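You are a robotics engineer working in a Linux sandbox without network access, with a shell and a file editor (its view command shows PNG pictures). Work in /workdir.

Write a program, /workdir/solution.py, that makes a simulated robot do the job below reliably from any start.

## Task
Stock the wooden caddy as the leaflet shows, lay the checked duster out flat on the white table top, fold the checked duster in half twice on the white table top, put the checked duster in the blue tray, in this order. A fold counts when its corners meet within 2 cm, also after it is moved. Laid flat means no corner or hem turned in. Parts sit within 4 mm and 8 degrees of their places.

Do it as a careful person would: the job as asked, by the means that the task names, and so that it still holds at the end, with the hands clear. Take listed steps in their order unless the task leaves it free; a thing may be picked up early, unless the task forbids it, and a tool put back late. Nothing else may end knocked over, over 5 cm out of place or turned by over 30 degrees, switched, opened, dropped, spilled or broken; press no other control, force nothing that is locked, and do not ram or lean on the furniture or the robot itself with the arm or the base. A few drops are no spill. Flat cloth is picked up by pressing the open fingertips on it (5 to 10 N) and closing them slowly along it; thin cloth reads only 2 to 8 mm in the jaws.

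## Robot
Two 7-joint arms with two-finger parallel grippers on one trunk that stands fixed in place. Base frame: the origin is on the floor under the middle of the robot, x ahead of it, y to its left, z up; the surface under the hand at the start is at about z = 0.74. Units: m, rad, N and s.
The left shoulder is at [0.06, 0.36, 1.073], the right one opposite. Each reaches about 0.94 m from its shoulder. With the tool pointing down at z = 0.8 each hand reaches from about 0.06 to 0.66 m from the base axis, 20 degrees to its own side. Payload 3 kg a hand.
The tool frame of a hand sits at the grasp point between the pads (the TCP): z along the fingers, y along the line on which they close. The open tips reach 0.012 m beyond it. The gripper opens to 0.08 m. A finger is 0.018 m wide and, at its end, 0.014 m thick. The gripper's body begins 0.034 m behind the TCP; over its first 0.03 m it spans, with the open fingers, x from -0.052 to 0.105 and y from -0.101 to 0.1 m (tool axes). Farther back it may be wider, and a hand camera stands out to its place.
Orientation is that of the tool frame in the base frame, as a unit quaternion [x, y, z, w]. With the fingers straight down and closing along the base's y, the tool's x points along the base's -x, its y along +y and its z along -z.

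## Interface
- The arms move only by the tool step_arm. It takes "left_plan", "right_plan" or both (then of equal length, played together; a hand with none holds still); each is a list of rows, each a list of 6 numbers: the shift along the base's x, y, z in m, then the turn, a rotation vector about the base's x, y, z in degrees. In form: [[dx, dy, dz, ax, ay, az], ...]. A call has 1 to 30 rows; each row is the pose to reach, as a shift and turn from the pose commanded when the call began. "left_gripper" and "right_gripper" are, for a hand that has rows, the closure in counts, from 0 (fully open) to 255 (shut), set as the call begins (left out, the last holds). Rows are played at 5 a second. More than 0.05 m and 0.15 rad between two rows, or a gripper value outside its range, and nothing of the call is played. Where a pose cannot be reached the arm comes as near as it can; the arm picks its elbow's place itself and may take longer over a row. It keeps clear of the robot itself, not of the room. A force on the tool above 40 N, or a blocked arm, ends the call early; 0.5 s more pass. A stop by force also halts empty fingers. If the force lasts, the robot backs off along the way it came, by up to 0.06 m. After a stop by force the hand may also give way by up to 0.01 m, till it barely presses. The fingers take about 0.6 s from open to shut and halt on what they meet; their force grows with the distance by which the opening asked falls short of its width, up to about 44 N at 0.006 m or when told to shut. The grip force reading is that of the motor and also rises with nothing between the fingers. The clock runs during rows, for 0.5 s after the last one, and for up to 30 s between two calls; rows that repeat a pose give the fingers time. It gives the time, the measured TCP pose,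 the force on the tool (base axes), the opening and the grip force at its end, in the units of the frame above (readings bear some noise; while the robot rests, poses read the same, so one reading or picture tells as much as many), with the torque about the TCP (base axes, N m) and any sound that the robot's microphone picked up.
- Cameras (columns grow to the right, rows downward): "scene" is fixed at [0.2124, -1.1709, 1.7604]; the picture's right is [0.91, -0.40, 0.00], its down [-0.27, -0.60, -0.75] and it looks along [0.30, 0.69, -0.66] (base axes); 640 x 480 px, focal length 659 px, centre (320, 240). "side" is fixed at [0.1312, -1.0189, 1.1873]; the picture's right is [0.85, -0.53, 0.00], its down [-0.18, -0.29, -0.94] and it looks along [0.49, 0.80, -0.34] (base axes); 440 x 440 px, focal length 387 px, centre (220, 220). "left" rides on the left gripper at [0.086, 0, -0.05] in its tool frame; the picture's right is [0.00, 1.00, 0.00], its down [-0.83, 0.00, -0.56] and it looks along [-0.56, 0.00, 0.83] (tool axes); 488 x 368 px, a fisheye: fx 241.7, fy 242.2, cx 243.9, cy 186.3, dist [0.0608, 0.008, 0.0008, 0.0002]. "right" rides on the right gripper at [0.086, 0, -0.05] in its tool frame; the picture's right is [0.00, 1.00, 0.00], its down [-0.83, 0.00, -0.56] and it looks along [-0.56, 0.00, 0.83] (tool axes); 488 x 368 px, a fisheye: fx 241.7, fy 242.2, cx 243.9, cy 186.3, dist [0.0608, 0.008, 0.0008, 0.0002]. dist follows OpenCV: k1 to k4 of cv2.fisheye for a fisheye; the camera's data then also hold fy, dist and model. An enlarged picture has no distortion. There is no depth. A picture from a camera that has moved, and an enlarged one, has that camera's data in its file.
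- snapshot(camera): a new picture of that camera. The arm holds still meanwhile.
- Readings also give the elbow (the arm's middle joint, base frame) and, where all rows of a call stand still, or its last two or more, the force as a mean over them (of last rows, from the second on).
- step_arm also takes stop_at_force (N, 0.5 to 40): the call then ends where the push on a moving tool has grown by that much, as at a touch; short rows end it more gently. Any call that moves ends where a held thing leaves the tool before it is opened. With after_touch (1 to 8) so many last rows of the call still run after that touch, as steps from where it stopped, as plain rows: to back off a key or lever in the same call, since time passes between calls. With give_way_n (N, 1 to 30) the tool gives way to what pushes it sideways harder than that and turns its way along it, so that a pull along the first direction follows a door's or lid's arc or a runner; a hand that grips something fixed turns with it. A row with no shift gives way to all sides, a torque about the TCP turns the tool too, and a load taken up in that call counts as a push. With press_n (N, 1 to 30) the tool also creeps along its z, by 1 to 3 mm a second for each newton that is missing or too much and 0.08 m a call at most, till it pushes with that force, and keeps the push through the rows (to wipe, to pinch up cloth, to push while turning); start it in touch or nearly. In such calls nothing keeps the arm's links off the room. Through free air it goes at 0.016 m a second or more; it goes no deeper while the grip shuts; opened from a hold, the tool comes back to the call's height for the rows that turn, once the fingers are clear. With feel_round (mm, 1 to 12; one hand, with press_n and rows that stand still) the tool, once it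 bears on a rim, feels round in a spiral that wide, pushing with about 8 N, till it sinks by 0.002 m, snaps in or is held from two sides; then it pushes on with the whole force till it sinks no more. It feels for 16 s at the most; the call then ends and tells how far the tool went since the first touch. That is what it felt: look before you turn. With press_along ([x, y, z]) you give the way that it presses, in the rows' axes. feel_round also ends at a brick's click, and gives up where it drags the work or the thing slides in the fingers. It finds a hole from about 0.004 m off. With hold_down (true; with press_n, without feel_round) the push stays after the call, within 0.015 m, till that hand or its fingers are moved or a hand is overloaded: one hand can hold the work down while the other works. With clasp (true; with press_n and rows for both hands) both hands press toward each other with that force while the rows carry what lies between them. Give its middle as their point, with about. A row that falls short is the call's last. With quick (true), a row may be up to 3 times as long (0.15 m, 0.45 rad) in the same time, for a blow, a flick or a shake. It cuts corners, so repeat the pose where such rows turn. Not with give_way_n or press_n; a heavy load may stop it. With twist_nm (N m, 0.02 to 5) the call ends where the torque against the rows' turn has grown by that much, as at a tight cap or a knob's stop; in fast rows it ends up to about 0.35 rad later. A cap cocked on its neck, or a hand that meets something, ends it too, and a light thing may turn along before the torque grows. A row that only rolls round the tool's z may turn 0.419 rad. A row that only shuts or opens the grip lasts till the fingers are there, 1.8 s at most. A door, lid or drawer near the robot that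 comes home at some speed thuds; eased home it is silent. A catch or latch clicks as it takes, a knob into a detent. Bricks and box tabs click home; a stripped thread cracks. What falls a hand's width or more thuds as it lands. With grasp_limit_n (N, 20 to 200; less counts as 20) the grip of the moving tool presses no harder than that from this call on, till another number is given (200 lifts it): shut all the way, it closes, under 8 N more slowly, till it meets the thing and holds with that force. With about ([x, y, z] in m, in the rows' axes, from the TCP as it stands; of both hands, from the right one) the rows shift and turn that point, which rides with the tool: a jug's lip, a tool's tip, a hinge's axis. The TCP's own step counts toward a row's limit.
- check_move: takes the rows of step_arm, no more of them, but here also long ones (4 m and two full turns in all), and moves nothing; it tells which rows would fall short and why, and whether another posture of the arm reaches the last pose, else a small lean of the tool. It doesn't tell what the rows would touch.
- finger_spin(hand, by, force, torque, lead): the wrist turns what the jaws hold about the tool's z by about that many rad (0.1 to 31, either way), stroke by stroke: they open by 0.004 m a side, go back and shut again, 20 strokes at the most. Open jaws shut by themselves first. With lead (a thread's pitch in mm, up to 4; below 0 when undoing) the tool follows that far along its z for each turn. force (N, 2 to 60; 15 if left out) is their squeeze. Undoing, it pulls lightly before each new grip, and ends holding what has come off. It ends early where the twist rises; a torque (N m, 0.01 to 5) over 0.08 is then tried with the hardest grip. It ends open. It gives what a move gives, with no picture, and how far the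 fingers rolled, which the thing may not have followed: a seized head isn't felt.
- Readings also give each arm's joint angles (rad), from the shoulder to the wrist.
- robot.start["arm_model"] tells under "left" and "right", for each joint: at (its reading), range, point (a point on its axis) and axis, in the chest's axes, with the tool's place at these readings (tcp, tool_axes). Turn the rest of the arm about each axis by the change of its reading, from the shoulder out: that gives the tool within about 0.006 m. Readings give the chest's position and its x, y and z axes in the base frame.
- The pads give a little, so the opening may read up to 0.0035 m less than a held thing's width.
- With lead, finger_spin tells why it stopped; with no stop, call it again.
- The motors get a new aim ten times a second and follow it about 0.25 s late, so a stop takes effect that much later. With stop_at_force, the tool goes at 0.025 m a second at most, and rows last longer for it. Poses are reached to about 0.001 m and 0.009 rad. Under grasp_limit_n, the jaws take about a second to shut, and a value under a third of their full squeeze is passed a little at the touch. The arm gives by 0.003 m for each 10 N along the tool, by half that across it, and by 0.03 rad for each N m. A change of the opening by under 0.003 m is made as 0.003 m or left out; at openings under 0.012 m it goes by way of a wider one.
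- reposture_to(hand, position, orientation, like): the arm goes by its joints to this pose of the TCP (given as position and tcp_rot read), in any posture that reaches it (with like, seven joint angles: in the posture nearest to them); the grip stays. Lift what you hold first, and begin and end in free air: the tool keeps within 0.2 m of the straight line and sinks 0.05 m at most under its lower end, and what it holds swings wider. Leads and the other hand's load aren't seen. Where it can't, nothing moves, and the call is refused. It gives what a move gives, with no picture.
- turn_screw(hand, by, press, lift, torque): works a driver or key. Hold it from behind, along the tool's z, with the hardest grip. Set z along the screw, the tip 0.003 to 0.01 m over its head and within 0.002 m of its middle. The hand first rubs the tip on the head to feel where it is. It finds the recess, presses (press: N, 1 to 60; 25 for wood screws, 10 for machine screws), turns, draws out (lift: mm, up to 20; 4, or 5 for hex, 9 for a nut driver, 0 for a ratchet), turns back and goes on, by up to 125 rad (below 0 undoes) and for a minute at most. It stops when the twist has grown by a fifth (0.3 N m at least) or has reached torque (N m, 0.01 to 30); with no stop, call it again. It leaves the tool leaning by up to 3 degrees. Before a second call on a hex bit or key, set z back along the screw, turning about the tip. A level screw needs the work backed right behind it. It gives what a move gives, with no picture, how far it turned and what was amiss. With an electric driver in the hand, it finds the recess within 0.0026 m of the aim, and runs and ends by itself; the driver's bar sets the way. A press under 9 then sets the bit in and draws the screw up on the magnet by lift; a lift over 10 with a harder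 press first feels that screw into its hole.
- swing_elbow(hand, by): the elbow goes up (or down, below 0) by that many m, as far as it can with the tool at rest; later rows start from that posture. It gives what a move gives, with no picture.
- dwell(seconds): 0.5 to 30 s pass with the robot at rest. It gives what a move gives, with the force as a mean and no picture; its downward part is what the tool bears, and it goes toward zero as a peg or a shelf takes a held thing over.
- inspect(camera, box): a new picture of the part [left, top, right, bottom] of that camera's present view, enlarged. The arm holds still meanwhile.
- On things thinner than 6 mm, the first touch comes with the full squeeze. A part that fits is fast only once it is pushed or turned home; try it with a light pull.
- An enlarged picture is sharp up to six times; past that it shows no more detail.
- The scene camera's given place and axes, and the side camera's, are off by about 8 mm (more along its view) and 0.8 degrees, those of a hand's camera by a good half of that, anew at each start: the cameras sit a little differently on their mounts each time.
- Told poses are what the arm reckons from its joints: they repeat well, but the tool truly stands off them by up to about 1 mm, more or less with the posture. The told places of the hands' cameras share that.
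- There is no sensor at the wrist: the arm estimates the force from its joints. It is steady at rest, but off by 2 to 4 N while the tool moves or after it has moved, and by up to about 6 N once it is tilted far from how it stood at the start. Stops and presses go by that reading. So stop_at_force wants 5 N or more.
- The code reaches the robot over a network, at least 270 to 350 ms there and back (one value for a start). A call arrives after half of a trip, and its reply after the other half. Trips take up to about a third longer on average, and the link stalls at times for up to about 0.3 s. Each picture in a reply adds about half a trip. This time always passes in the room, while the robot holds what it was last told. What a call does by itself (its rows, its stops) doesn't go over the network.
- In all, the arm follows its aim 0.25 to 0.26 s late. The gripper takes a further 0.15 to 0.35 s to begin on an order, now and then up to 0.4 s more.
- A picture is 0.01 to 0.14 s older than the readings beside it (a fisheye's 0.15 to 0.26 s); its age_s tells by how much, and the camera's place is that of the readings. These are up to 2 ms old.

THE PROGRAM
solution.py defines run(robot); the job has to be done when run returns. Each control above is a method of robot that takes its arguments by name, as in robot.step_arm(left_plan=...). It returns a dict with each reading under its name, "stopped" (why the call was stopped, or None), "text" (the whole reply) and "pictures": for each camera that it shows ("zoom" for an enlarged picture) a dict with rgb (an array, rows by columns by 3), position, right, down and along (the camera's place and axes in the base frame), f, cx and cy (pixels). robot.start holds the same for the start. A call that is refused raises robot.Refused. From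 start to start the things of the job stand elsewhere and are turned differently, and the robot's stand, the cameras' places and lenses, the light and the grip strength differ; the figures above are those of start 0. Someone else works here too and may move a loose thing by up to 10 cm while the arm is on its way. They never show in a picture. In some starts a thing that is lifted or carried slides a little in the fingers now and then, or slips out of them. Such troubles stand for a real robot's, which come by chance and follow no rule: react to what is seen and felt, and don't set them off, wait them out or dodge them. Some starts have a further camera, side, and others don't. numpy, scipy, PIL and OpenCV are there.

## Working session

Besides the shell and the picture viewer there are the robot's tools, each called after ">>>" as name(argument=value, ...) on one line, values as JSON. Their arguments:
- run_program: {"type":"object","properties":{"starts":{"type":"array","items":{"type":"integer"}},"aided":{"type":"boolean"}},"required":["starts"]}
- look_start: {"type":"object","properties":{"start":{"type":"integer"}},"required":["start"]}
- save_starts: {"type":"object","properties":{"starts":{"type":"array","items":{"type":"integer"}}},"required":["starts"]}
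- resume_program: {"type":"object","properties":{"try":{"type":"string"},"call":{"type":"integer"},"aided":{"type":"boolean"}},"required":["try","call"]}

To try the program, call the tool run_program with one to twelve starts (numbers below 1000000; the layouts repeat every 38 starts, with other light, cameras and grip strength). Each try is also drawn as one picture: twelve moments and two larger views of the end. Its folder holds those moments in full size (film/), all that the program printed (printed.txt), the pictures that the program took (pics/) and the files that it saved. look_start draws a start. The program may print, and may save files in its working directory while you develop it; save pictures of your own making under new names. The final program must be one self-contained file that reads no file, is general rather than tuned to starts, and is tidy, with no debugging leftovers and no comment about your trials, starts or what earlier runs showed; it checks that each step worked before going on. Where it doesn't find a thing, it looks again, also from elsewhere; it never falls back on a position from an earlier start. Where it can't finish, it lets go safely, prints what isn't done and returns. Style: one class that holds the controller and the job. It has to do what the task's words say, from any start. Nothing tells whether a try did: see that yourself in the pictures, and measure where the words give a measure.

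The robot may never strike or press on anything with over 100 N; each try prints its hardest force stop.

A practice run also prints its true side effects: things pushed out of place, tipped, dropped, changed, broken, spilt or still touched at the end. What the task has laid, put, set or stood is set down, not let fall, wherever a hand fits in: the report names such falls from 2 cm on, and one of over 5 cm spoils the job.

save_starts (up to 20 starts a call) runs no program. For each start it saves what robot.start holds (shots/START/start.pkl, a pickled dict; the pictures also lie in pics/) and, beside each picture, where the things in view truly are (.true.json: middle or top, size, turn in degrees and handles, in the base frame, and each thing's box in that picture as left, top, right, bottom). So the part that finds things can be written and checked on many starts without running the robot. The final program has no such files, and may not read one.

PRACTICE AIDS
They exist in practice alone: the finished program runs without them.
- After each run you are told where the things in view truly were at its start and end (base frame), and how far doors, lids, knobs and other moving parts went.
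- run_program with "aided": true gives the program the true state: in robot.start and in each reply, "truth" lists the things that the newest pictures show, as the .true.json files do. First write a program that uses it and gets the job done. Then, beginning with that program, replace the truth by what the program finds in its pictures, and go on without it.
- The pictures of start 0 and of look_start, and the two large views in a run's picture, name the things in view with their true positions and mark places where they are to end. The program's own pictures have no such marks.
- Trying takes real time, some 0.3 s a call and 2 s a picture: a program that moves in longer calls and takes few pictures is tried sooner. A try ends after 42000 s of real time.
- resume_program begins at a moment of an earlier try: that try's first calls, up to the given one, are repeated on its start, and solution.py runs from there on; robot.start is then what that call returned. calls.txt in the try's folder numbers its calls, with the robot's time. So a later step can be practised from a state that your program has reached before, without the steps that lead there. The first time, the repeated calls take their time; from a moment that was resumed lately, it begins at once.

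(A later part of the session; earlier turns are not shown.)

```bash
cd /workdir && cat src/c_control.py src/d_see.py
```

```text
class Job:
    """The controller of the two arms, and the job that it does.

    A step that cannot go on raises RuntimeError; its caller tries again or gives up.
    """

    def __init__(self, robot):
        self.robot = robot
        self.readings = dict(robot.start)
        self.arms = {hand: self.arm_model(hand) for hand in HANDS}
        self.aim = {hand: self.pose(hand) for hand in HANDS}
        self.mount = {hand: np.eye(4) for hand in HANDS}
        self.rest, self.gains, self.saved = {}, {}, {}
        self.table = self.tray = self.leaflet = self.caddy = self.heap = self.duster = None
        self.loose, self.seated = [], []
        self.load = {hand: np.empty((0, 4)) for hand in HANDS}

    # ------------------------------------------------------------ readings and moves

    def pose(self, hand):
        """The measured pose of a hand."""
        return rigid(Rotation.from_quat(self.readings[hand + "_tcp_rot"]).as_matrix(),
                     self.readings[hand + "_position"])

    def joints(self, hand):
        """The measured joint angles of an arm."""
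        return np.array(self.readings[hand + "_joint angles"], float)

    def opening(self, hand):
        """The measured gap between a hand's pads."""
        return float(self.readings[hand + "_gripper_width"])

    def order(self, control, **arguments):
        """Call one of the robot's controls and keep its readings."""
        try:
            reply = getattr(self.robot, control)(**arguments)
        except self.robot.Refused as refusal:
            raise RuntimeError(f"{control} was refused: {refusal}") from refusal
        self.readings.update(reply)
        return reply

    def move(self, paths, step=0.04, settle=0, opening=None, **options):
        """Take hands along straight lines through their waypoints, in step.

        Returns whether a touch ended the move. Without options that ask for
        touch, a stop or a missed goal raises RuntimeError.
        """
        rows = subdivide({hand: np.array([[self.aim[hand], *path, *path[-1:] * settle]])
                          for hand, path in paths.items()}, step, 0.14)
        for first in range(1, next(iter(rows.values())).shape[1], 30):
            arguments = dict(options)
            for hand in paths:
                poses, start = rows[hand][0, first:first + 30], self.aim[hand]
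                arguments[hand + "_plan"] = np.hstack([poses[:, :3, 3] - start[:3, 3],
                                                       np.degrees(turn_between(start, poses))]).tolist()
                if opening is not None:
                    arguments[hand + "_gripper"] = int(round(255 * (1 - opening / FULL_OPEN)))
            reply = self.order("step_arm", **arguments)
            short = "out of reach" in reply["text"]
            for hand in paths:
                strayed = reply["stopped"] or short or "press_n" in options
                self.aim[hand] = self.pose(hand) if strayed else rows[hand][0, first:first + 30][-1]
            if short or (reply["stopped"] and not {"stop_at_force", "press_n"} & set(options)):
                raise RuntimeError(reply["stopped"] or "a pose was out of reach")
            if reply["stopped"]:
                return True
        return False

    def set_jaws(self, hands, opening, **options):
        """Open or shut the jaws of hands that stay where they are."""
        self.move({hand: [self.aim[hand]] for hand in hands}, opening=opening, **options)

    def route(self, hand, postures, goal):
        """The room on, and the stations of, an arm's best way to the joint angles goal from the arms' postures."""
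        start, other = postures[hand], postures[OTHER[hand]]
        if np.abs(goal - start).max() < 0.02:
            return 1.0, []
        ends = np.array([start, goal])
        routes = [[]]
        for rise in (0.07, 0.16):
            raised = np.array([shifted(pose, rise) for pose in self.flange(hand, ends)])
            above = self.solve(hand, ends, raised, 8)[0]
            routes += [[above[0]], [above[1]], [above[0], above[1]]]
        if hand in self.rest:
            routes += [[self.rest[hand]], [above[0], self.rest[hand], above[1]]]
        rooms = [self.route_room(hand, [start, *route, goal], other) for route in routes]
        chosen = next(route for route, room in zip(routes, rooms) if room >= min(0.025, max(rooms) - 0.002))
        return max(rooms) - min(0.002, self.route_room(hand, [start, start], other) - 0.002), [*chosen, goal]

    def travel(self, *orders):
        """Take the arms through free air by the first roomy one of orders, each a list of (hand, joint angles)."""
        best, most = None, 0.0
        for order in orders:
            postures, stations, least = {hand: self.joints(hand) for hand in HANDS}, [], 1.0
            for hand, goal in order:
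                room, route = self.route(hand, postures, goal)
                postures[hand], least = goal, min(least, room)
                stations += [(hand, posture) for posture in route]
            if least >= most:
                best, most = stations, least + 0.003
            if most > 0.02:
                break
        if best is None:
            raise RuntimeError("the arms have no free way")
        for hand, posture in best:
            self.reposture(hand, posture)

    def reposture(self, hand, posture):
        """Turn an arm's joints evenly to a posture, in two legs if the tool would swing wide."""
        joints = np.linspace(self.joints(hand), posture, 13)
        poses = self.flange(hand, joints)
        tips = poses[:, :3, 3]
        if (min(tips[[0, -1], 2]) - tips[:, 2].min() > 0.035
                or length(tips - np.linspace(tips[0], tips[-1], 13)).max() > 0.15):
            self.reposture(hand, joints[6])
        reply = self.order("reposture_to", hand=hand, position=tips[-1].tolist(), like=posture.tolist(),
                           orientation=Rotation.from_matrix(poses[-1, :3, :3]).as_quat().tolist())
        self.aim[hand] = self.pose(hand) if reply["stopped"] else poses[-1]
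        if reply["stopped"]:
            raise RuntimeError(reply["stopped"])

    def park(self, hand):
        """Draw an arm back to its own side, clear of the work."""
        if hand not in self.rest:
            shoulder, side = self.arms[hand]["points"][0, :2], SIDE[hand]
            choices = [(abs(swing - 0.6) + 4 * reach,
                        [tool_pose(at_height(shoulder + reach * heading(side * swing), TABLE_Z + 0.3), side * swing)])
                       for swing in np.arange(-0.6, 0.9, 0.15) for reach in (0.33, 0.39)]
            found = self.plan({hand: choices}, margin=0.04)
            if found is None:
                raise RuntimeError(f"the {hand} arm has no place to wait")
            self.rest[hand] = found[hand]["posture"]
        self.travel([(hand, self.rest[hand])])

    # ------------------------------------------------------------ arm model and planning

    def arm_model(self, hand):
        """The joints of an arm in the base frame, and balls that fill its links."""
        told = self.robot.start["arm_model"][hand]
        chest = rigid(np.transpose(self.robot.start["chest axes"]), self.robot.start["chest position"])
        points, axes = transform(chest, told["point"]), unit(np.array(told["axis"]) @ chest[:3, :3].T)
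        tool = chest @ rigid(Rotation.from_matrix(np.transpose(told["tool_axes"])).as_matrix(), told["tcp"])
        upper = unit(points[2] - points[1])
        fore = axes[4] * np.sign(axes[4] @ (points[4] - points[3]))
        inward, fingers = -SIDE[hand] * axes[5], tool[:3, 2]
        hub = tool[:3, 3] + fingers * ((points[5] - tool[:3, 3]) @ fingers)
        balls = [(2, points[1] + along * upper, 0.06) for along in (0.12, 0.22)]
        balls += [(3, points[3] + across * axes[3], 0.057) for across in (-0.06, 0.0, 0.06)]
        balls += [(4, points[4] - back * fore + across * inward, radius) for back, across, radius in (
            (0.29, 0.0, 0.06), (0.22, 0.0, 0.06), (0.17, 0.045, 0.05), (0.12, 0.075, 0.038),
            (0.07, 0.085, 0.038), (0.0, 0.08, 0.052), (0.0, 0.04, 0.05), (0.0, -0.005, 0.05))]
        balls += [(5, hub + along * fingers, 0.047) for along in (-0.035, 0.0, 0.04, 0.075)]
        low, high = np.transpose(told["range"])
        return {"zero": np.array(told["at"]), "low": low + 0.04, "high": high - 0.04, "points": points, "axes": axes,
                "tool": tool, "links": np.array([ball[0] for ball in balls]),
                "balls": np.array([[*ball[1], ball[2]] for ball in balls])}

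    @staticmethod
    def gripper_balls(opening):
        """Balls (x, y, z, radius in the tool frame) that fill the gripper; the fingers come first."""
        fingers = [(0.0, side * (opening / 2 + out), z, radius)
                   for out, z, radius in ((0.007, 0.004, 0.0085), (0.008, -0.008, 0.009),
                                          (0.013, -0.02, 0.01), (0.016, -0.032, 0.012)) for side in (-1, 1)]
        body = [(0.0, y, -0.057, 0.023) for y in np.linspace(-0.081, 0.081, 9)]
        body += [(0.0, y, -0.09, 0.026) for y in np.linspace(-0.078, 0.078, 5)]
        fittings = [(-0.034, 0.0, -0.064, 0.024), (0.089, 0.0, -0.067, 0.021), (0.056, 0.0, -0.087, 0.014),
                    (-0.048, 0.048, -0.135, 0.026), (-0.048, -0.048, -0.135, 0.026)]
        return np.array(fingers + body + fittings)

    def link_frames(self, hand, joints):
        """How each link has moved from the model's posture, for rows of joint angles."""
        arm = self.arms[hand]
        turns = (joints - arm["zero"])[..., None] * arm["axes"]
        frames = np.zeros((len(joints), 7, 4, 4))
        frames[..., :3, :3] = Rotation.from_rotvec(turns.reshape(-1, 3)).as_matrix().reshape(-1, 7, 3, 3)
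        frames[..., :3, 3] = arm["points"] - np.einsum("nkij,kj->nki", frames[..., :3, :3], arm["points"])
        frames[..., 3, 3] = 1
        for k in range(1, 7):
            frames[:, k] = frames[:, k - 1] @ frames[:, k]
        return frames

    def flange(self, hand, joints):
        """The tool poses for rows of joint angles."""
        return self.link_frames(hand, joints)[:, 6] @ self.arms[hand]["tool"]

    def body(self, hand, joints, opening, laden=False):
        """Centres (per row of joint angles) and radii of the balls of gripper, arm and, if laden, what it holds."""
        arm, gripper = self.arms[hand], self.gripper_balls(opening)
        gripper = np.vstack([gripper, self.load[hand]]) if laden else gripper
        centres = np.vstack([transform(arm["tool"], gripper[:, :3]), arm["balls"][:, :3]])
        frames = self.link_frames(hand, joints)[:, np.r_[np.full(len(gripper), 6), arm["links"]], :3]
        return (np.einsum("nkij,kj->nki", frames[..., :3], centres) + frames[..., 3],
                np.r_[gripper[:, 3], arm["balls"][:, 3]])

    def solve(self, hand, joints, goals, rounds):
        """Move rows of joint angles by the least change toward poses; also tells which get there."""
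        arm = self.arms[hand]
        for remaining in range(rounds, -1, -1):
            frames = self.link_frames(hand, joints)
            tools = frames[:, 6] @ arm["tool"]
            error = np.hstack([goals[:, :3, 3] - tools[:, :3, 3], 0.3 * turn_between(tools, goals)])
            if remaining == 0 or np.abs(error).max() < 1e-5:
                break
            axes = np.einsum("nkij,kj->nki", frames[..., :3, :3], arm["axes"])
            points = np.einsum("nkij,kj->nki", frames[..., :3, :3], arm["points"]) + frames[..., :3, 3]
            rates = np.concatenate([np.cross(axes, tools[:, None, :3, 3] - points), 0.3 * axes], 2)
            normal = rates.transpose(0, 2, 1) @ rates + 1e-4 * np.eye(6)
            change = (rates @ np.linalg.solve(normal, error[..., None]))[..., 0]
            change /= np.maximum(np.abs(change).max(1, keepdims=True) / 0.5, 1)
            joints = np.clip(joints + change, arm["low"], arm["high"])
        wrist = frames[:, 4, :3, :3] @ arm["points"][4] + frames[:, 4, :3, 3]
        return joints, (length(error) < 0.001) & (length(wrist - arm["points"][0]) < 0.711)

    def obstacles(self, without=None):
        """All that the arms must keep off but the table top; without is a part to leave out."""
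        found = [block([*to_base(self.table, way * (TABLE_HALF + WALL_GAP + 2)), self.table[2]], (2, 2), 3.0)
                 for way in np.eye(2)]
        if self.leaflet is None:
            found.append(block([*to_base(self.table, [0.22, 0]), self.table[2]], (0.12, TABLE_HALF[1]),
                               TABLE_Z + LEAFLET_HEIGHT))
        for share in np.linspace(0, 1, 8, endpoint=False) if self.leaflet is not None else ():
            front = share * LEAFLET_SETBACK
            found.append(block([*to_base(self.leaflet, [(front + LEAFLET_DEPTH) / 2, 0]), self.leaflet[2]],
                               ((LEAFLET_DEPTH - front) / 2, LEAFLET_HALF_WIDTH),
                               TABLE_Z + (share + 0.125) * LEAFLET_HEIGHT))
        for way in np.vstack([np.eye(2), -np.eye(2)]) if self.tray is not None else ():
            found.append(block([*to_base(self.tray, way * (TRAY_HALF - 0.002)), self.tray[2]],
                               np.where(way, 0.002, TRAY_HALF), TABLE_Z + TRAY_HEIGHT))
        return found + self.caddy_obstacles(without)

    def room(self, centres, radii, obstacles):
        """How far rows of balls keep from obstacles, from the robot's stand and, the fingers apart, from the table."""
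        tops = gap([block(self.table, TABLE_HALF, TABLE_Z), block((0, 0, 0), STAND_HALF, TABLE_Z + 0.01)], centres) - radii
        columns = [block([*arm["points"][0, :2], 0], (0, 0), arm["points"][0, 2] - 0.1, COLUMN_RADIUS)
                   for arm in self.arms.values()]
        return np.minimum((gap([*obstacles, *columns], centres) - radii).min(-1), tops[..., 8:].min(-1))

    @staticmethod
    def room_between(first, second):
        """How far two arms, each given as centres and radii, keep apart beyond what the robot demands."""
        distance = length(first[0][..., :, None, :] - second[0][..., None, :, :])
        return (distance - first[1][:, None] - second[1]).min((-1, -2)) - 0.025

    def route_room(self, hand, postures, other):
        """The least room on an arm's way by the joints through postures, the other arm being in a posture."""
        joints = np.vstack([np.linspace(start, end, 24) for start, end in zip(postures, postures[1:])])
        centres, radii = body = self.body(hand, joints, self.opening(hand), laden=True)
        return min(self.room(*body, self.obstacles()).min(), (centres[..., 2] - radii).min() - TABLE_Z,
                   self.room_between(body, self.body(OTHER[hand], other[None], FULL_OPEN)).min())

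    def trace(self, hand, paths, elbows):
        """The joint angles along finely cut paths, and which of the paths the arm can follow."""
        side, first = SIDE[hand], paths[:, 0]
        toward = bearing(first[:, :2, 3] - 0.2 * first[:, :2, 2] - self.arms[hand]["points"][0, :2])
< truncated lines 255-321 >
...eeing

    def view_of(self, picture, camera):
        """A white-balanced picture with its camera's data, the robot's own parts blanked out as NaN."""
        image = picture["rgb"].astype(np.float32)
        if camera not in self.gains:
            pixels = image[::4, ::4].reshape(-1, 3)
            pale = pixels[(pixels.min(1) > 0.72 * pixels.max(1)) & (pixels.max(1) < 250)]
            self.gains[camera] = 170 / np.median(pale[pale[:, 0] >= np.percentile(pale[:, 0], 35)], 0)
        told = rigid(np.transpose([picture[axis] for axis in ("right", "down", "along")]), picture["position"])
        view = {"camera": camera, "told": told, "frame": told, "tool": self.pose(camera) if camera in HANDS else None,
                "focal": np.array([picture["f"], picture.get("fy", picture["f"])]),
                "centre": np.array([picture["cx"], picture["cy"]]) - 0.5, "dist": picture.get("dist"),
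                "image": image * self.gains[camera]}
        view["whole"] = view["image"].copy()
        self.remount(view)
        rows, columns = image.shape[:2]
        lines = sight_lines(view, np.stack(np.meshgrid(np.arange(1.5, columns, 4), np.arange(1.5, rows, 4)), -1))
        hidden = np.zeros(lines.shape[:2], bool)
        for hand in HANDS:
            centres, radii = self.body(hand, self.joints(hand)[None], self.opening(hand))
            offsets, radii = centres[0] - view["frame"][:3, 3], 1.15 * radii + 0.003
            apart = length(offsets) > np.maximum(1.2 * radii, 0.06)
            widths = np.sqrt(1 - (radii[apart] / length(offsets[apart])) ** 2)
            hidden |= (lines @ unit(offsets[apart]).T > widths).any(-1)
        hidden = cv2.resize(hidden.astype(np.uint8), (columns, rows), interpolation=cv2.INTER_NEAREST)
        blank = ndimage.binary_dilation(ndimage.binary_erosion(image.max(-1) == 0, iterations=2), iterations=6)
        view["image"][(hidden > 0) | blank] = np.nan
        return view

    def remount(self, view):
        """Set a hand camera's view to where that camera is known to sit."""
        if view["tool"] is not None:
            view["frame"] = view["tool"] @ self.mount[view["camera"]] @ np.linalg.inv(view["tool"]) @ view["told"]

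    def look(self, camera):
        """A new view from a camera."""
        return self.view_of(self.order("snapshot", camera=camera)["pictures"][camera], camera)

    def enlarge(self, view, point, reach):
        """A new, enlarged view of what lies within reach of a point in a hand camera's last view."""
        half = reach * view["focal"][0] / length(point - view["frame"][:3, 3])
        box = np.clip(project(view, point) + [[-half], [half]], 0, view["image"].shape[1::-1])
        reply = self.order("inspect", camera=view["camera"], box=np.round(box).astype(int).ravel().tolist())
        return self.view_of(reply["pictures"]["zoom"], view["camera"])

    def viewpoints(self, hand, target, height, yaw=None, slant=0.3):
        """Choices of poses whose camera, height above a point, sees it from about slant off the vertical."""
        outward = bearing(target[:2] - self.arms[hand]["points"][0, :2])
        wanted = self.table[2] if yaw is None else yaw
        choices = []
        for turn, extra, tilt in grid([0, -0.4, 0.4, -0.8, 0.8], [0, 0.15, 0.3, 0.45], [0, 0.25, 0.5]):
            ahead = heading(wanted + turn)
            eye = at_height(target[:2] - height * np.tan(slant + extra) * ahead, TABLE_Z + height)
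            pose = camera_pose(eye, wanted + turn, tilt * heading(outward) + (slant + extra - 0.45) * ahead)
            choices.append((abs(turn) + 3 * extra + 3 * tilt, [pose]))
        return choices

    def look_at(self, target, height, hands=HANDS, margin=0.025, **how):
        """A view of a point of the table from the hand camera that gets there best, or None."""
        plans = [self.plan({hand: self.viewpoints(hand, target, height, **how)}, margin=margin) for hand in hands]
        costs = [plan[hand]["cost"] + length(target[:2] - self.arms[hand]["points"][0, :2]) if plan else np.inf
                 for hand, plan in zip(hands, plans)]
        if not np.isfinite(min(costs)):
            return None
        self.take_up(plans[np.argmin(costs)])
        return self.look(hands[np.argmin(costs)])

    @staticmethod
    def track_features(views, centre):
        """The pixels (views x features, NaN if lost) of small features of the things about a centre."""
        step, level = 0.001, TABLE_Z + 0.025
        raster = level_grid(centre, 0.26, step, level)
        pictures, valid = [], []
        for view in views:
            grey = np.log(sample(view, raster)[..., 1] + 15)
            seen = np.isfinite(grey)
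            grey = np.where(seen, grey, np.nanmean(grey))
            detail = cv2.GaussianBlur(grey, (0, 0), 1.0) - cv2.GaussianBlur(grey, (0, 0), 8.0)
            pictures.append(np.clip(128 + 110 * detail, 0, 255).astype(np.uint8))
            valid.append(ndimage.minimum_filter(seen, 25, mode="constant").astype(np.uint8))
        first = cv2.goodFeaturesToTrack(pictures[0], 250, 0.02, 8, mask=valid[0], blockSize=9)
        if first is None:
            raise RuntimeError("the camera shows nothing to take its bearings by")
        tracks = [first[:, 0]]
        for picture, seen in zip(pictures[1:], valid[1:]):
            there, found, _ = cv2.calcOpticalFlowPyrLK(pictures[0], picture, first, None, winSize=(15, 15), maxLevel=3)
            back, _, _ = cv2.calcOpticalFlowPyrLK(picture, pictures[0], there, None, winSize=(15, 15), maxLevel=3)
            good = (found[:, 0] > 0) & (length(back - first)[:, 0] < 0.3)
            good &= ndimage.map_coordinates(seen, there[:, 0, ::-1].T, order=0) > 0
            tracks.append(np.where(good[:, None], there[:, 0], np.nan))
        tracks = np.array(tracks)
        tracks = tracks[:, np.isfinite(tracks[..., 0]).sum(0) >= 3]
        return np.array([project(view, at_height(raster[0, 0, :2] + step * track, level))
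                         for view, track in zip(views, tracks)])

    def fit_mount(self, hand, views, pixels):
        """Shift and turn a hand's camera till its sight lines to each feature meet. Gives their median miss."""
        seen = np.isfinite(pixels[..., 0])

        def misses(change):
            turn = Rotation.from_rotvec(change[3:]).as_matrix()
            self.mount[hand] = rigid(turn, change[:3] + CAMERA_SEAT - turn @ CAMERA_SEAT)
            for view in views:
                self.remount(view)
            lines = np.array([sight_lines(view, np.nan_to_num(row)) for view, row in zip(views, pixels)])
            eyes = np.array([view["frame"][:3, 3] for view in views])[:, None, :, None]
            across = (np.eye(3) - lines[..., None] * lines[..., None, :]) * seen[..., None, None]
            points = np.linalg.solve(across.sum(0) + 1e-9 * np.eye(3), (across @ eyes).sum(0))
            return (across @ unit((points - eyes)[..., 0])[..., None])[..., 0][seen]

        best = least_squares(lambda change: np.r_[misses(change).ravel(), 0.2 * change], np.zeros(6),
                             loss="cauchy", f_scale=0.001, x_scale=0.005, diff_step=None, max_nfev=30)
        return np.median(length(misses(best.x)))

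    def calibrate(self, hand, centre):
        """Learn how a hand's camera sits on its mount, by turning it over the things about a centre."""
        ahead = unit(centre - self.arms[hand]["points"][0, :2])
        views = []
        for k, (turn, pitch, roll) in enumerate(((0.0, -0.15, 0.0), (0.0, -0.6, 0.0), (-0.6, -0.2, 0.45),
                                                 (-1.5, 0.0, 0.15), (0.0, 0.3, 0.0), (0.6, -0.2, -0.45),
                                                 (1.5, 0.0, -0.15))):
            choices = []
            for share, back in grid([1.0, 0.8, 0.6, 0.4], [0.07, 0.1, 0.14]):
                eye = at_height(centre - back * ahead + 0.03 * min(k, 1) * heading(2.4 * k), TABLE_Z + 0.29)
                choices.append((10 * back - 3 * share, [camera_pose(eye, bearing(ahead) + share * turn,
                                                                    share * (pitch * ahead + roll * leftward(ahead)))]))
            plan = self.plan({hand: choices}, margin=0.045)
            if plan is not None:
                self.take_up(plan)
                views.append(self.look(hand))
        self.saved[hand] = (views, centre)
        if len(views) < 4 or self.fit_mount(hand, views, self.track_features(views, centre)) > 0.004:
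            self.mount[hand] = np.eye(4)
            return False
        return True

    @staticmethod
    def fit_outline(views, feature, corners, places, step, finest=0.005):
        """The place at which a flat shape stands out best from its surroundings in a feature.

        The search begins at places, about step apart. Gives the place and each side's contrast.
        """
        images = [feature(view["image"]) for view in views]
        sides = np.roll(corners, -1, 0) - corners
        edge = corners[:, None] + np.linspace(0.05, 0.95, 12)[:, None] * sides[:, None]
        inward = unit(np.roll(sides, -1, 0))[:, None]

        def contrast(places, blur):
            inner, outer = (to_base(places[:, None, None], edge + way * blur * inward) for way in (1, -1))
            steps = np.array([sample(view, inner, image) - sample(view, outer, image)
                              for view, image in zip(views, images)])
            return np.nansum(np.clip(steps / 0.4, -1, 1), (0, 3)) / (np.isfinite(steps).sum((0, 3)) + 4)

        return best_place(contrast, places, step, finest, length(corners[:, :2]).max())

    def find_table(self, views, finest):
        """Find the table as the largest light area. Tells whether its edges bear that out."""
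        step = 0.01
        raster = level_grid((0.7, 0.0), 1.5, step, TABLE_Z)
        light = [np.clip(4 * (lightness(sample(view, raster)) - 4.4), -2, 1) for view in views]
        votes = np.nan_to_num(np.fmin.reduce(light), nan=0.1).astype(np.float32)
        middle, size = (len(raster) - 1) / 2, tuple(np.round(2 * TABLE_HALF / step).astype(int).tolist())
        guesses = []
        for yaw in np.arange(-0.9, 0.9, 0.03):
            turned = cv2.warpAffine(votes, cv2.getRotationMatrix2D((middle, middle), np.degrees(yaw), 1), votes.shape)
            _, score, _, spot = cv2.minMaxLoc(cv2.blur(turned, size), np.uint8(length(raster - raster.mean((0, 1))) < 0.7))
            guesses.append((score, *to_base((0.7, 0.0, yaw), step * (np.array(spot) - middle)), yaw))
        places = max(guesses)[1:] + grid(*[np.linspace(-0.06, 0.06, 7)] * 3)
        top = at_height(rectangle(TABLE_HALF), TABLE_Z)
        self.table, contrast = self.fit_outline(views, lightness, top, places, 0.03, finest)
        self.contrast = contrast
        return max(contrast[0], contrast[2]) > 0.15 and contrast[1] + contrast[3] > 0.5

    @staticmethod
    def leaflet_card():
        """The corners of the leaflet's leaning card, in the frame of its foot."""
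        return at_height(rectangle((LEAFLET_SETBACK / 2, LEAFLET_HALF_WIDTH)) + [LEAFLET_SETBACK / 2, 0],
                         TABLE_Z + LEAFLET_HEIGHT * np.array([1, 0, 0, 1]))

    def find_leaflet(self, views):
        """Find the leaflet; if it is not made out, all the back of the table is avoided."""
        places = self.on_table(np.arange(0.04, 0.18, 0.015), np.arange(-0.5, 0.5, 0.015), np.arange(-0.3, 0.31, 0.075))
        place, contrast = self.fit_outline(views, lightness, self.leaflet_card(), places, 0.012)
        self.contrast = contrast
        self.leaflet = place if contrast.sum() > 0.5 else None

    def find_tray(self, views):
        """Find the tray by its rim. Tells whether it was seen."""
        rim = at_height(rectangle(TRAY_HALF), TABLE_Z + TRAY_HEIGHT)
        places = self.on_table(np.arange(-0.27, 0.28, 0.03), np.arange(-0.6, 0.61, 0.03), np.arange(-1.5, 1.6, 0.2))
        place, contrast = self.fit_outline(views, blueness, rim, places, 0.03)
        self.contrast = contrast
        if contrast.sum() > 1:
            self.tray = place
        return contrast.sum() > 1

    def on_table(self, depths, widths, yaws):
        """A raster of places given in the table's frame, in the base frame."""
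        return to_base(self.table, grid(depths, widths, yaws)) + [0, 0, self.table[2]]

    def busiest_spot(self, hand, views):
        """The spot in easy reach of a hand about which the views show the most coloured detail."""
        raster = level_grid(self.table, 0.75, 0.005, TABLE_Z + 0.02)
        local = to_local(self.table, raster)
        inside = (np.abs(local) < TABLE_HALF - 0.03).all(-1) & (local[..., 0] < 0.05)
        detail = []
        for view in views:
            picture = sample(view, raster)
            warmth = np.maximum(picture[..., 0] - picture[..., 2], 0)
            detail.append(np.nan_to_num(np.hypot(*np.gradient(warmth)), nan=-1.0))
        busy = ndimage.gaussian_filter(np.clip(np.max(detail, 0), 0, 30) * inside, 14)
        distance = length(raster[..., :2] - self.arms[hand]["points"][0, :2])
        ease = np.exp(-((distance - 0.52) / 0.2) ** 2) * (local[..., 1] < TABLE_HALF[1] - 0.3) * (local[..., 0] < -0.1)
        return raster[np.unravel_index(np.argmax(busy * ease), busy.shape)][:2]

    def survey(self, offset=0.0):
        """Views from above of the whole front of the table; an offset gives other viewpoints."""
        views = [self.look_at(to_base(self.table, [-0.12 + offset, along - abs(offset)]), 0.36, margin=0.04)
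                 for along in (-0.38, -0.05, 0.22, 0.48)]
        return [view for view in views if view is not None]

    def take_stock(self, views):
        """Find the tray, the caddy and the loose parts in views of the whole table."""
        self.find_tray(views)
        self.find_caddy(views, self.on_table(np.arange(-0.28, 0.2, 0.02), np.arange(-0.6, 0.6, 0.02),
                                             np.arange(0, 2 * np.pi, 0.2)))
        if self.tray is None or self.caddy is None:
            raise RuntimeError("the tray or the caddy was not found")
        self.fit_caddy(min(views, key=lambda view: length(view["frame"][:2, 3] - self.caddy[:2])))
        self.find_heap(views)
        self.find_parts(views)

    def get_bearings(self):
        """Find the furniture, calibrate the hand cameras and find the things of the job."""
        views = [self.view_of(picture, camera) for camera, picture in self.robot.start["pictures"].items()]
        if not self.find_table(views, 0.02):
            raise RuntimeError("the table was not found")
        for hand in HANDS:
            self.park(hand)
        for hand in HANDS:
            self.calibrate(hand, self.busiest_spot(hand, [view for view in views if view["camera"] in HANDS]))
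        overview = self.saved["survey"] = self.survey()
        self.find_table(overview, 0.004)
        self.find_leaflet(overview + [self.look("scene")])
        self.take_stock(overview)
```

```bash
cd /workdir && sed -n 250,320p src/c_control.py; cat src/g_look.py src/h_cloth.py
```

```text
    def trace(self, hand, paths, elbows):
        """The joint angles along finely cut paths, and which of the paths the arm can follow."""
        side, first = SIDE[hand], paths[:, 0]
        toward = bearing(first[:, :2, 3] - 0.2 * first[:, :2, 2] - self.arms[hand]["points"][0, :2])
        roll = side * (bearing(first[:, :2, 1] - leftward(first[:, :2, 0])) - np.pi / 2 - toward)
        middle = (self.arms[hand]["low"][6] + self.arms[hand]["high"][6]) / 2
        joints = np.tile([0.0, 0.4, 0.0, 1.9, 0.0, 0.9, 0.0], (len(paths), 1))
        joints[:, 0], joints[:, 2] = -side * toward - 0.8 * elbows, elbows
        joints[:, 6] = middle + wrap(roll - middle)
        joints, able = self.solve(hand, joints, first, 14)
        course = np.repeat(joints[:, None], paths.shape[1], 1)
        for k in range(1, paths.shape[1]):
            live = np.flatnonzero(able)
            if len(live):
                course[live, k], able[live] = self.solve(hand, course[live, k - 1], paths[live, k], 3)
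        return course, able

    def plan(self, choices, opening=FULL_OPEN, margin=0.01, obstacles=None):
        """The cheapest of each hand's (cost, waypoints) choices that the arms can follow together.

        Gives, per hand, the choice's index, path, cost and starting posture, or None.
        """
        obstacles = self.obstacles() if obstacles is None else obstacles
        fine = subdivide({hand: np.array([path for _, path in options]) for hand, options in choices.items()},
                         0.06, 0.35)
        ranked = {}
        for hand, options in choices.items():
            index, elbows = np.tile(np.arange(len(options)), 3), np.repeat([0.0, -0.7, 0.7], len(options))
            course, able = self.trace(hand, fine[hand][index], elbows)
            if not able.any():
                return None
            course, index, elbows = course[able], index[able], elbows[able]
            centres, radii = self.body(hand, course.reshape(-1, 7), opening)
            centres = centres.reshape(*course.shape[:2], -1, 3)
            room = self.room(centres, radii, obstacles).min(1)
            cost = (np.array([options[i][0] for i in index]) + 0.2 * np.abs(elbows)
                    + 40 * np.maximum(margin + 0.012 - room, 0) + 0.02 * length(course[:, 0] - self.joints(hand)))
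            ranked[hand] = [{"index": index[i], "path": options[index[i]][1], "cost": cost[i],
                             "posture": course[i, 0], "body": (centres[i], radii)}
                            for i in np.argsort(cost) if room[i] >= margin][:40]
        for picks in sorted(itertools.product(*ranked.values()), key=lambda ps: sum(p["cost"] for p in ps)):
            bodies = [pick["body"] for pick in picks]
            idle = OTHER[next(iter(choices))]
            if len(picks) == 1:
                bodies.append(self.body(idle, self.rest.get(idle, self.joints(idle))[None], FULL_OPEN))
            if self.room_between(*[(c[:1], r) for c, r in bodies]).min() > 0.005 \
                    and self.room_between(*bodies).min() > 0.005:
                return dict(zip(choices, picks))
        return None

    @staticmethod
    def cost_of(plan):
        """What a plan costs in all."""
        return sum(way["cost"] for way in plan.values())

    def cheapest(self, plans):
        """The cheapest of plans, of which some may be None."""
        best = min(filter(None, plans), key=self.cost_of, default=None)
        if best is None:
            raise RuntimeError("no hand can get there")
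        return best

    def take_up(self, plan):
        """Bring the arms to the start of a plan; an arm that has no part in it waits aside."""
        for hand in HANDS:
            if hand not in plan:
                self.park(hand)
        orders = list(itertools.permutations([(hand, way["posture"]) for hand, way in plan.items()]))
        self.travel(*orders, *([(order[-1][0], self.rest[order[-1][0]]), *order] for order in orders))


    # ------------------------------------------------------------ seeing the duster

    def duster_outline(self, views):
        """The duster's outline (anticlockwise, a point every 2 mm) in views, and whether they show it all round."""
        raster = level_grid(self.table, 0.8, 0.002, TABLE_Z + 0.002)
        layers = []
        for view in views:
            caddy = covered(view, [hull_of_block(block(self.caddy, BOARD_HALF, POST_Z))])
            layer = sample(view, raster, np.where(caddy | self.on_leaflet(view), np.float32("nan"), redness(view["image"])))
            layer[unit(view["frame"][:3, 3] - raster)[..., 2] < 0.55] = np.nan
            layers.append(layer - np.nanpercentile(layer[within(self.table, TABLE_HALF, raster) & (layer > -0.1)], 35))
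        red = np.fmin.reduce(layers)
        checks = cv2.morphologyEx(np.uint8(red > 0.09), cv2.MORPH_OPEN, disc(1))
        border = largest_patch(checks, 12)
        if len(border[0]) < 130:
            return None, False
        return evenly(raster[border][:, :2], 0.002), not ndimage.maximum_filter(np.isnan(red), 9)[border].any()

    @staticmethod
    def sharpen(view, outline):
        """An outline drawn anew from an enlarged view, in which even the cream checks are warmer than the table."""
        raster = level_grid(outline.mean(0), 0.36, 0.0015, TABLE_Z + 0.002)
        red, green, blue = np.moveaxis(np.log(sample(view, raster, cv2.GaussianBlur(view["image"], (0, 0), 1.2)) + 8), -1, 0)
        inside = cv2.fillPoly(np.zeros(red.shape, np.uint8), [np.int32((outline - raster[0, 0, :2]) / 0.0015)], 1)
        near, tones = cv2.dilate(inside, disc(13)) > 0, np.nan_to_num(np.dstack([red - blue, -green]))
        tones -= np.median(tones[~near & (red > 4.4)], 0)
        bare = np.float32(~near & (np.abs(tones) < [0.08, 0.4]).all(-1))[..., None].repeat(2, -1)
        tones -= cv2.GaussianBlur(tones * bare, (0, 0), 12) / (cv2.GaussianBlur(bare, (0, 0), 12) + 1e-3)
        warmth, shade = np.moveaxis(tones, -1, 0)
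        warm = warmth > np.maximum(0.3 * cv2.dilate(warmth, disc(3)), np.maximum(0.35 * shade, 0.035))
        cloth = cv2.morphologyEx(np.uint8(np.where(np.isnan(red), inside, near & warm)), cv2.MORPH_OPEN, disc(1))
        return evenly(raster[largest_patch(cloth, 8)][:, :2], 0.002)

    def see_duster(self):
        """The duster's outline, seen from above where it last lay or, failing that, sought over the whole table."""
        views, outline = [], None
        for turn in (0.0, -0.6, 0.6, -1.2):
            view = self.look_at(self.duster, 0.46, slant=0.15, yaw=self.table[2] + turn)
            views += [] if view is None else [view]
            outline, whole = self.duster_outline(views) if views else (None, False)
            if outline is None:
                outline, whole = self.duster_outline(self.survey(0.05 * turn))[0], False
            if outline is not None:
                self.duster = (outline.min(0) + outline.max(0)) / 2
            if whole:
                views = [self.enlarge(view, at_height(self.duster, TABLE_Z), length(outline - self.duster).max() + 0.02)]
                outline = self.sharpen(views[0], outline)
                break
        if outline is None:
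            raise RuntimeError("the duster was not found")
        self.note_duster(views, outline)
        self.duster_view = views[-1]
        return outline

    # ------------------------------------------------------------ handling cloth

    def free_room(self, points, overhang=0.0):
        """How far points lie from the things on the table and from its edge, which they may pass by overhang."""
        raster = level_grid(self.table, 0.85, 0.005, TABLE_Z)[..., :2]
        things = [block(self.tray, TRAY_HALF, TABLE_Z), *self.obstacles()]
        room = np.min([(TABLE_HALF + overhang - np.abs(to_local(self.table, raster))).min(-1),
                       *(side_gap(thing, raster) for thing in things)], 0)
        cells = np.moveaxis((points - raster[0, 0]) / 0.005, -1, 0)[::-1]
        return ndimage.map_coordinates(room, cells, order=1, cval=-1)

    def work_spot(self):
        """The middle of the room for the duster: before the robot, but well off the caddy."""
        along = min(to_local(self.table, [0.55, 0.0])[1], to_local(self.table, self.caddy)[1] - 0.42)
        return to_base(self.table, [-0.18, along])

    def reaching(self, hand, position, yaw, lean):
        """A tool pose that leans toward yaw by lean, tilted outward as far as the arm needs to reach it."""
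        shoulder = self.arms[hand]["points"][0]
        for tilt in np.arange(0.0, 0.9, 0.06):
            pose = tool_pose(position, yaw, lean * heading(yaw) + tilt * unit(position[:2] - shoulder[:2]))
            hub, fingers = transform(pose, [0, 0, -0.207]) - shoulder, pose[:3, 2]
            if length(hub - 0.088 * unit(hub - fingers * (hub @ fingers))) < 0.695:
                break
        return pose

    def plan_pinches(self, tracks, opening, flips=(0.0, np.pi)):
        """Plan for hands to come down on the first place of their tracks, follow them and rise from the last.

        A track's rows are x, y, yaw and z; the jaws close across the yaw.
        """
        choices = {}
        for hand, track in tracks.items():
            choices[hand] = []
            for flip, lean in grid(flips, [0.0, 0.2, -0.2, 0.4, -0.4, 0.6]):
                path = [self.reaching(hand, row[[0, 1, 3]], row[2] + flip, lean) for row in track]
                choices[hand].append((2 * abs(lean) + 20 * abs(path[0][2, 1]) + abs(np.sin(flip)),
                                      [shifted(path[0], HOVER), *path, shifted(path[-1], HOVER)]))
        return self.plan(choices, opening, 0.005)

    def follow(self, plan, first, last, step, **options):
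        """Take the hands through a stretch of their planned paths."""
        return self.move({hand: way["path"][first:last] for hand, way in plan.items()}, step, **options)

    def nudge(self, shifts, step=0.01, **options):
        """Shift hands, each by its own level vector and, if a third number is given, upward."""
        return self.move({hand: [shifted(self.aim[hand], sum(shift[2:]), shift)] for hand, shift in shifts.items()},
                         step, **options)

    def bear_down(self, hands, press, opening=None, shifts=None):
        """Press the fingertips on the cloth, slide them by shifts and work the jaws along it. The push stays."""
        push = {"press_n": press, "press_along": [0, 0, -1]}
        self.nudge(dict.fromkeys(hands, (0, 0)), settle=4, **push)
        if shifts is not None:
            self.nudge(shifts, **push)
        if opening is not None:
            self.set_jaws(hands, opening, grasp_limit_n=200, **push)
        self.note_action()

    def ease_off(self, hands, press):
        """Take the push off the fingertips."""
        self.nudge(dict.fromkeys(hands, (0, 0, 0.005 + GIVE * press)), 0.02, settle=2)
        self.aim.update({hand: self.pose(hand) for hand in hands})

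    def come_down(self, plan, opening):
        """Bring the open fingers down to the first place of a plan."""
        self.take_up(plan)
        self.move({hand: [way["path"][0], *(shifted(way["path"][1], up) for up in (0.014, 0.005, 0.0))]
                   for hand, way in plan.items()}, 0.025, opening=opening)

    def pinch(self, plan, opening, press, shifts=None):
        """Pinch up cloth where a plan comes down."""
        self.come_down(plan, opening)
        self.bear_down(plan, press, 0.0, shifts)
        self.ease_off(plan, press)
        self.check_hold(plan)

    def check_hold(self, hands):
        """Make sure that hands have cloth in their jaws."""
        if min(map(self.opening, hands)) < THINNEST:
            raise RuntimeError("it is not in the fingers")

    def unpinch(self, hands, opening, press):
        """Spread a pinch out again on what lies under it, and rise."""
        self.bear_down(hands, press, opening)
        self.ease_off(hands, press)
        self.nudge(dict.fromkeys(hands, (0, 0, HOVER)), 0.025)

    def let_go(self, hands, opening):
        """Open the jaws and rise."""
        self.set_jaws(hands, opening)
        self.move({hand: [shifted(self.aim[hand], HOVER)] for hand in hands}, 0.025)

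    def put_down(self):
        """After a mishap, bring what the hands still hold well over the table, lower it and let go."""
        hands = [hand for hand in HANDS if self.opening(hand) < 0.02 or self.aim[hand][2, 3] < CARRY_Z]
        if any(THINNEST < self.opening(hand) < 0.02 for hand in hands):
            spots = np.array([self.aim[hand][:3, 3] for hand in hands])
            inward = max(0.2 - TABLE_HALF[0] - to_local(self.table, spots)[:, 0].max(), 0) * heading(self.table[2])
            low = PINCH_Z + 0.03 if self.free_room(spots[:, :2] + inward, 0.2).min() > 0.1 else CARRY_Z
            sink = max(spots[:, 2].min() - low, -0.01)
            with suppress(RuntimeError):
                self.move({hand: [shifted(self.aim[hand], 0.01), *(shifted(self.aim[hand], up, inward) for up in (0.01, -sink))]
                           for hand in hands}, 0.025)
        for hand in hands:
            with suppress(RuntimeError):
                self.let_go([hand], TIP_SPAN)

    @staticmethod
    def lay_track(hold, end, hang, over_edge, low):
        """Rows of x, y, yaw and z along which cloth that hangs at hold is drawn out flat to end.

        Either its tail is set on the table, or all of it is lowered before the table and drawn up over the edge.
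        """
        if over_edge:
            edge = hang + EDGE_GAP
            slope = [(edge + 0.05, hang), (edge + 0.05, low + 0.02), (edge, low), (0.0, low)]
        else:
            slope = [(hang + DRAG, hang - 0.015), (0.42 * hang + DRAG, 0.68 * hang),
                     (0.1 * hang + 0.65 * DRAG, 0.3 * hang), (0.0, low)]
        aloft = np.linspace(hold, to_base(end, [-slope[0][0], 0.0, end[2]]), 4)
        return np.array([*([*place, PINCH_Z + hang + 0.015] for place in aloft),
                         *([*to_base(end, [-back, 0.0, end[2]]), PINCH_Z + up] for back, up in slope)])

    def lay_ends(self, grip, hang, width, over_edge):
        """The places to which a grip may draw cloth, and how ill each suits for room and reach."""
        along = np.arange(-0.6, 0.6, 0.02)
        if over_edge:
            ends = self.on_table([hang + EDGE_GAP - TABLE_HALF[0]], along, [0.0])
        else:
            ends = self.on_table(np.arange(-0.31, 0.2, 0.02), along, np.radians(np.arange(-180, 180, 10)))
        room = self.free_room(to_base(ends[:, None], grid(np.linspace(-hang - DRAG, 0.03, 8),
                                                          np.linspace(-0.5, 0.5, 7) * width))).reshape(-1, 8, 7)
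        costs = 2 * np.exp(-room[:, 2:].min((1, 2)) / 0.025) + (0 if over_edge else np.exp(-room.min((1, 2)) / 0.03))
        costs += 3 * length(to_base(ends, [-0.45 * hang, 0.0]) - self.work_spot())
        for hand, pinch in grip.items():
            for back, easy in ((0.0, 0.68), (hang, 0.67)):
                reach = length(to_base(ends, pinch[:2] - [back, 0]) - self.arms[hand]["points"][0, :2])
                costs += 40 * np.maximum(reach - easy, 0.38 - reach).clip(0) ** 2
        return ends, costs

    def plan_lay(self, grips, hang, width, ways, opening, flips=(0.0, np.pi), low=0.06):
        """Plan to lift cloth and draw it out flat where there is most room. Gives the plan and where it ends.

        grips are the (cost, hold, grip) to choose from: the hold (x, y, yaw, z) faces the way the cloth is to be
        drawn, and the grip gives each hand's pinch (x, y, yaw) in its frame. ways are the values of over_edge.
        """
        options = []
        for (cost, hold, grip), over_edge in itertools.product(grips, ways):
            start = self.plan_pinches(tracks_of(grip, hold[None]), opening, flips)
            if start is None:
                continue
            ends, costs = self.lay_ends(grip, hang, width, over_edge)
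            facing = bearing(grip["left"][:2]) - np.pi / 2 if len(grip) == 2 else -hold[2]
            turns = wrap(ends[:, 2] + facing) - wrap(hold[2] + facing)
            costs += cost + ways.index(over_edge) + 0.15 * np.abs(turns) + sum(way["cost"] for way in start.values())
            costs += (len(grip) - 1) * 2 * np.maximum(np.abs(wrap(ends[:, 2] + facing)) - 1.0, 0) ** 2
            for _ in range(6):
                best = costs.argmin()
                options.append((costs[best], hold, grip, np.array([*ends[best, :2], hold[2] + turns[best]]), over_edge))
                costs[length(ends[:, :2] - ends[best, :2]) + 0.15 * np.abs(turns - turns[best]) < 0.05] = np.inf
        for cost, hold, grip, end, over_edge in sorted(options, key=lambda option: option[0]):
            rows = np.vstack([hold, self.lay_track(hold[:3], end, hang, over_edge, low)])
            plan = cost < 25 and self.plan_pinches(tracks_of(grip, rows), opening, flips)
            if plan:
                print("  lay", round(cost, 2), *grip, end, over_edge, round(self.cost_of(plan), 1))
                return plan, end
        raise RuntimeError("the hands cannot lay it out")
```

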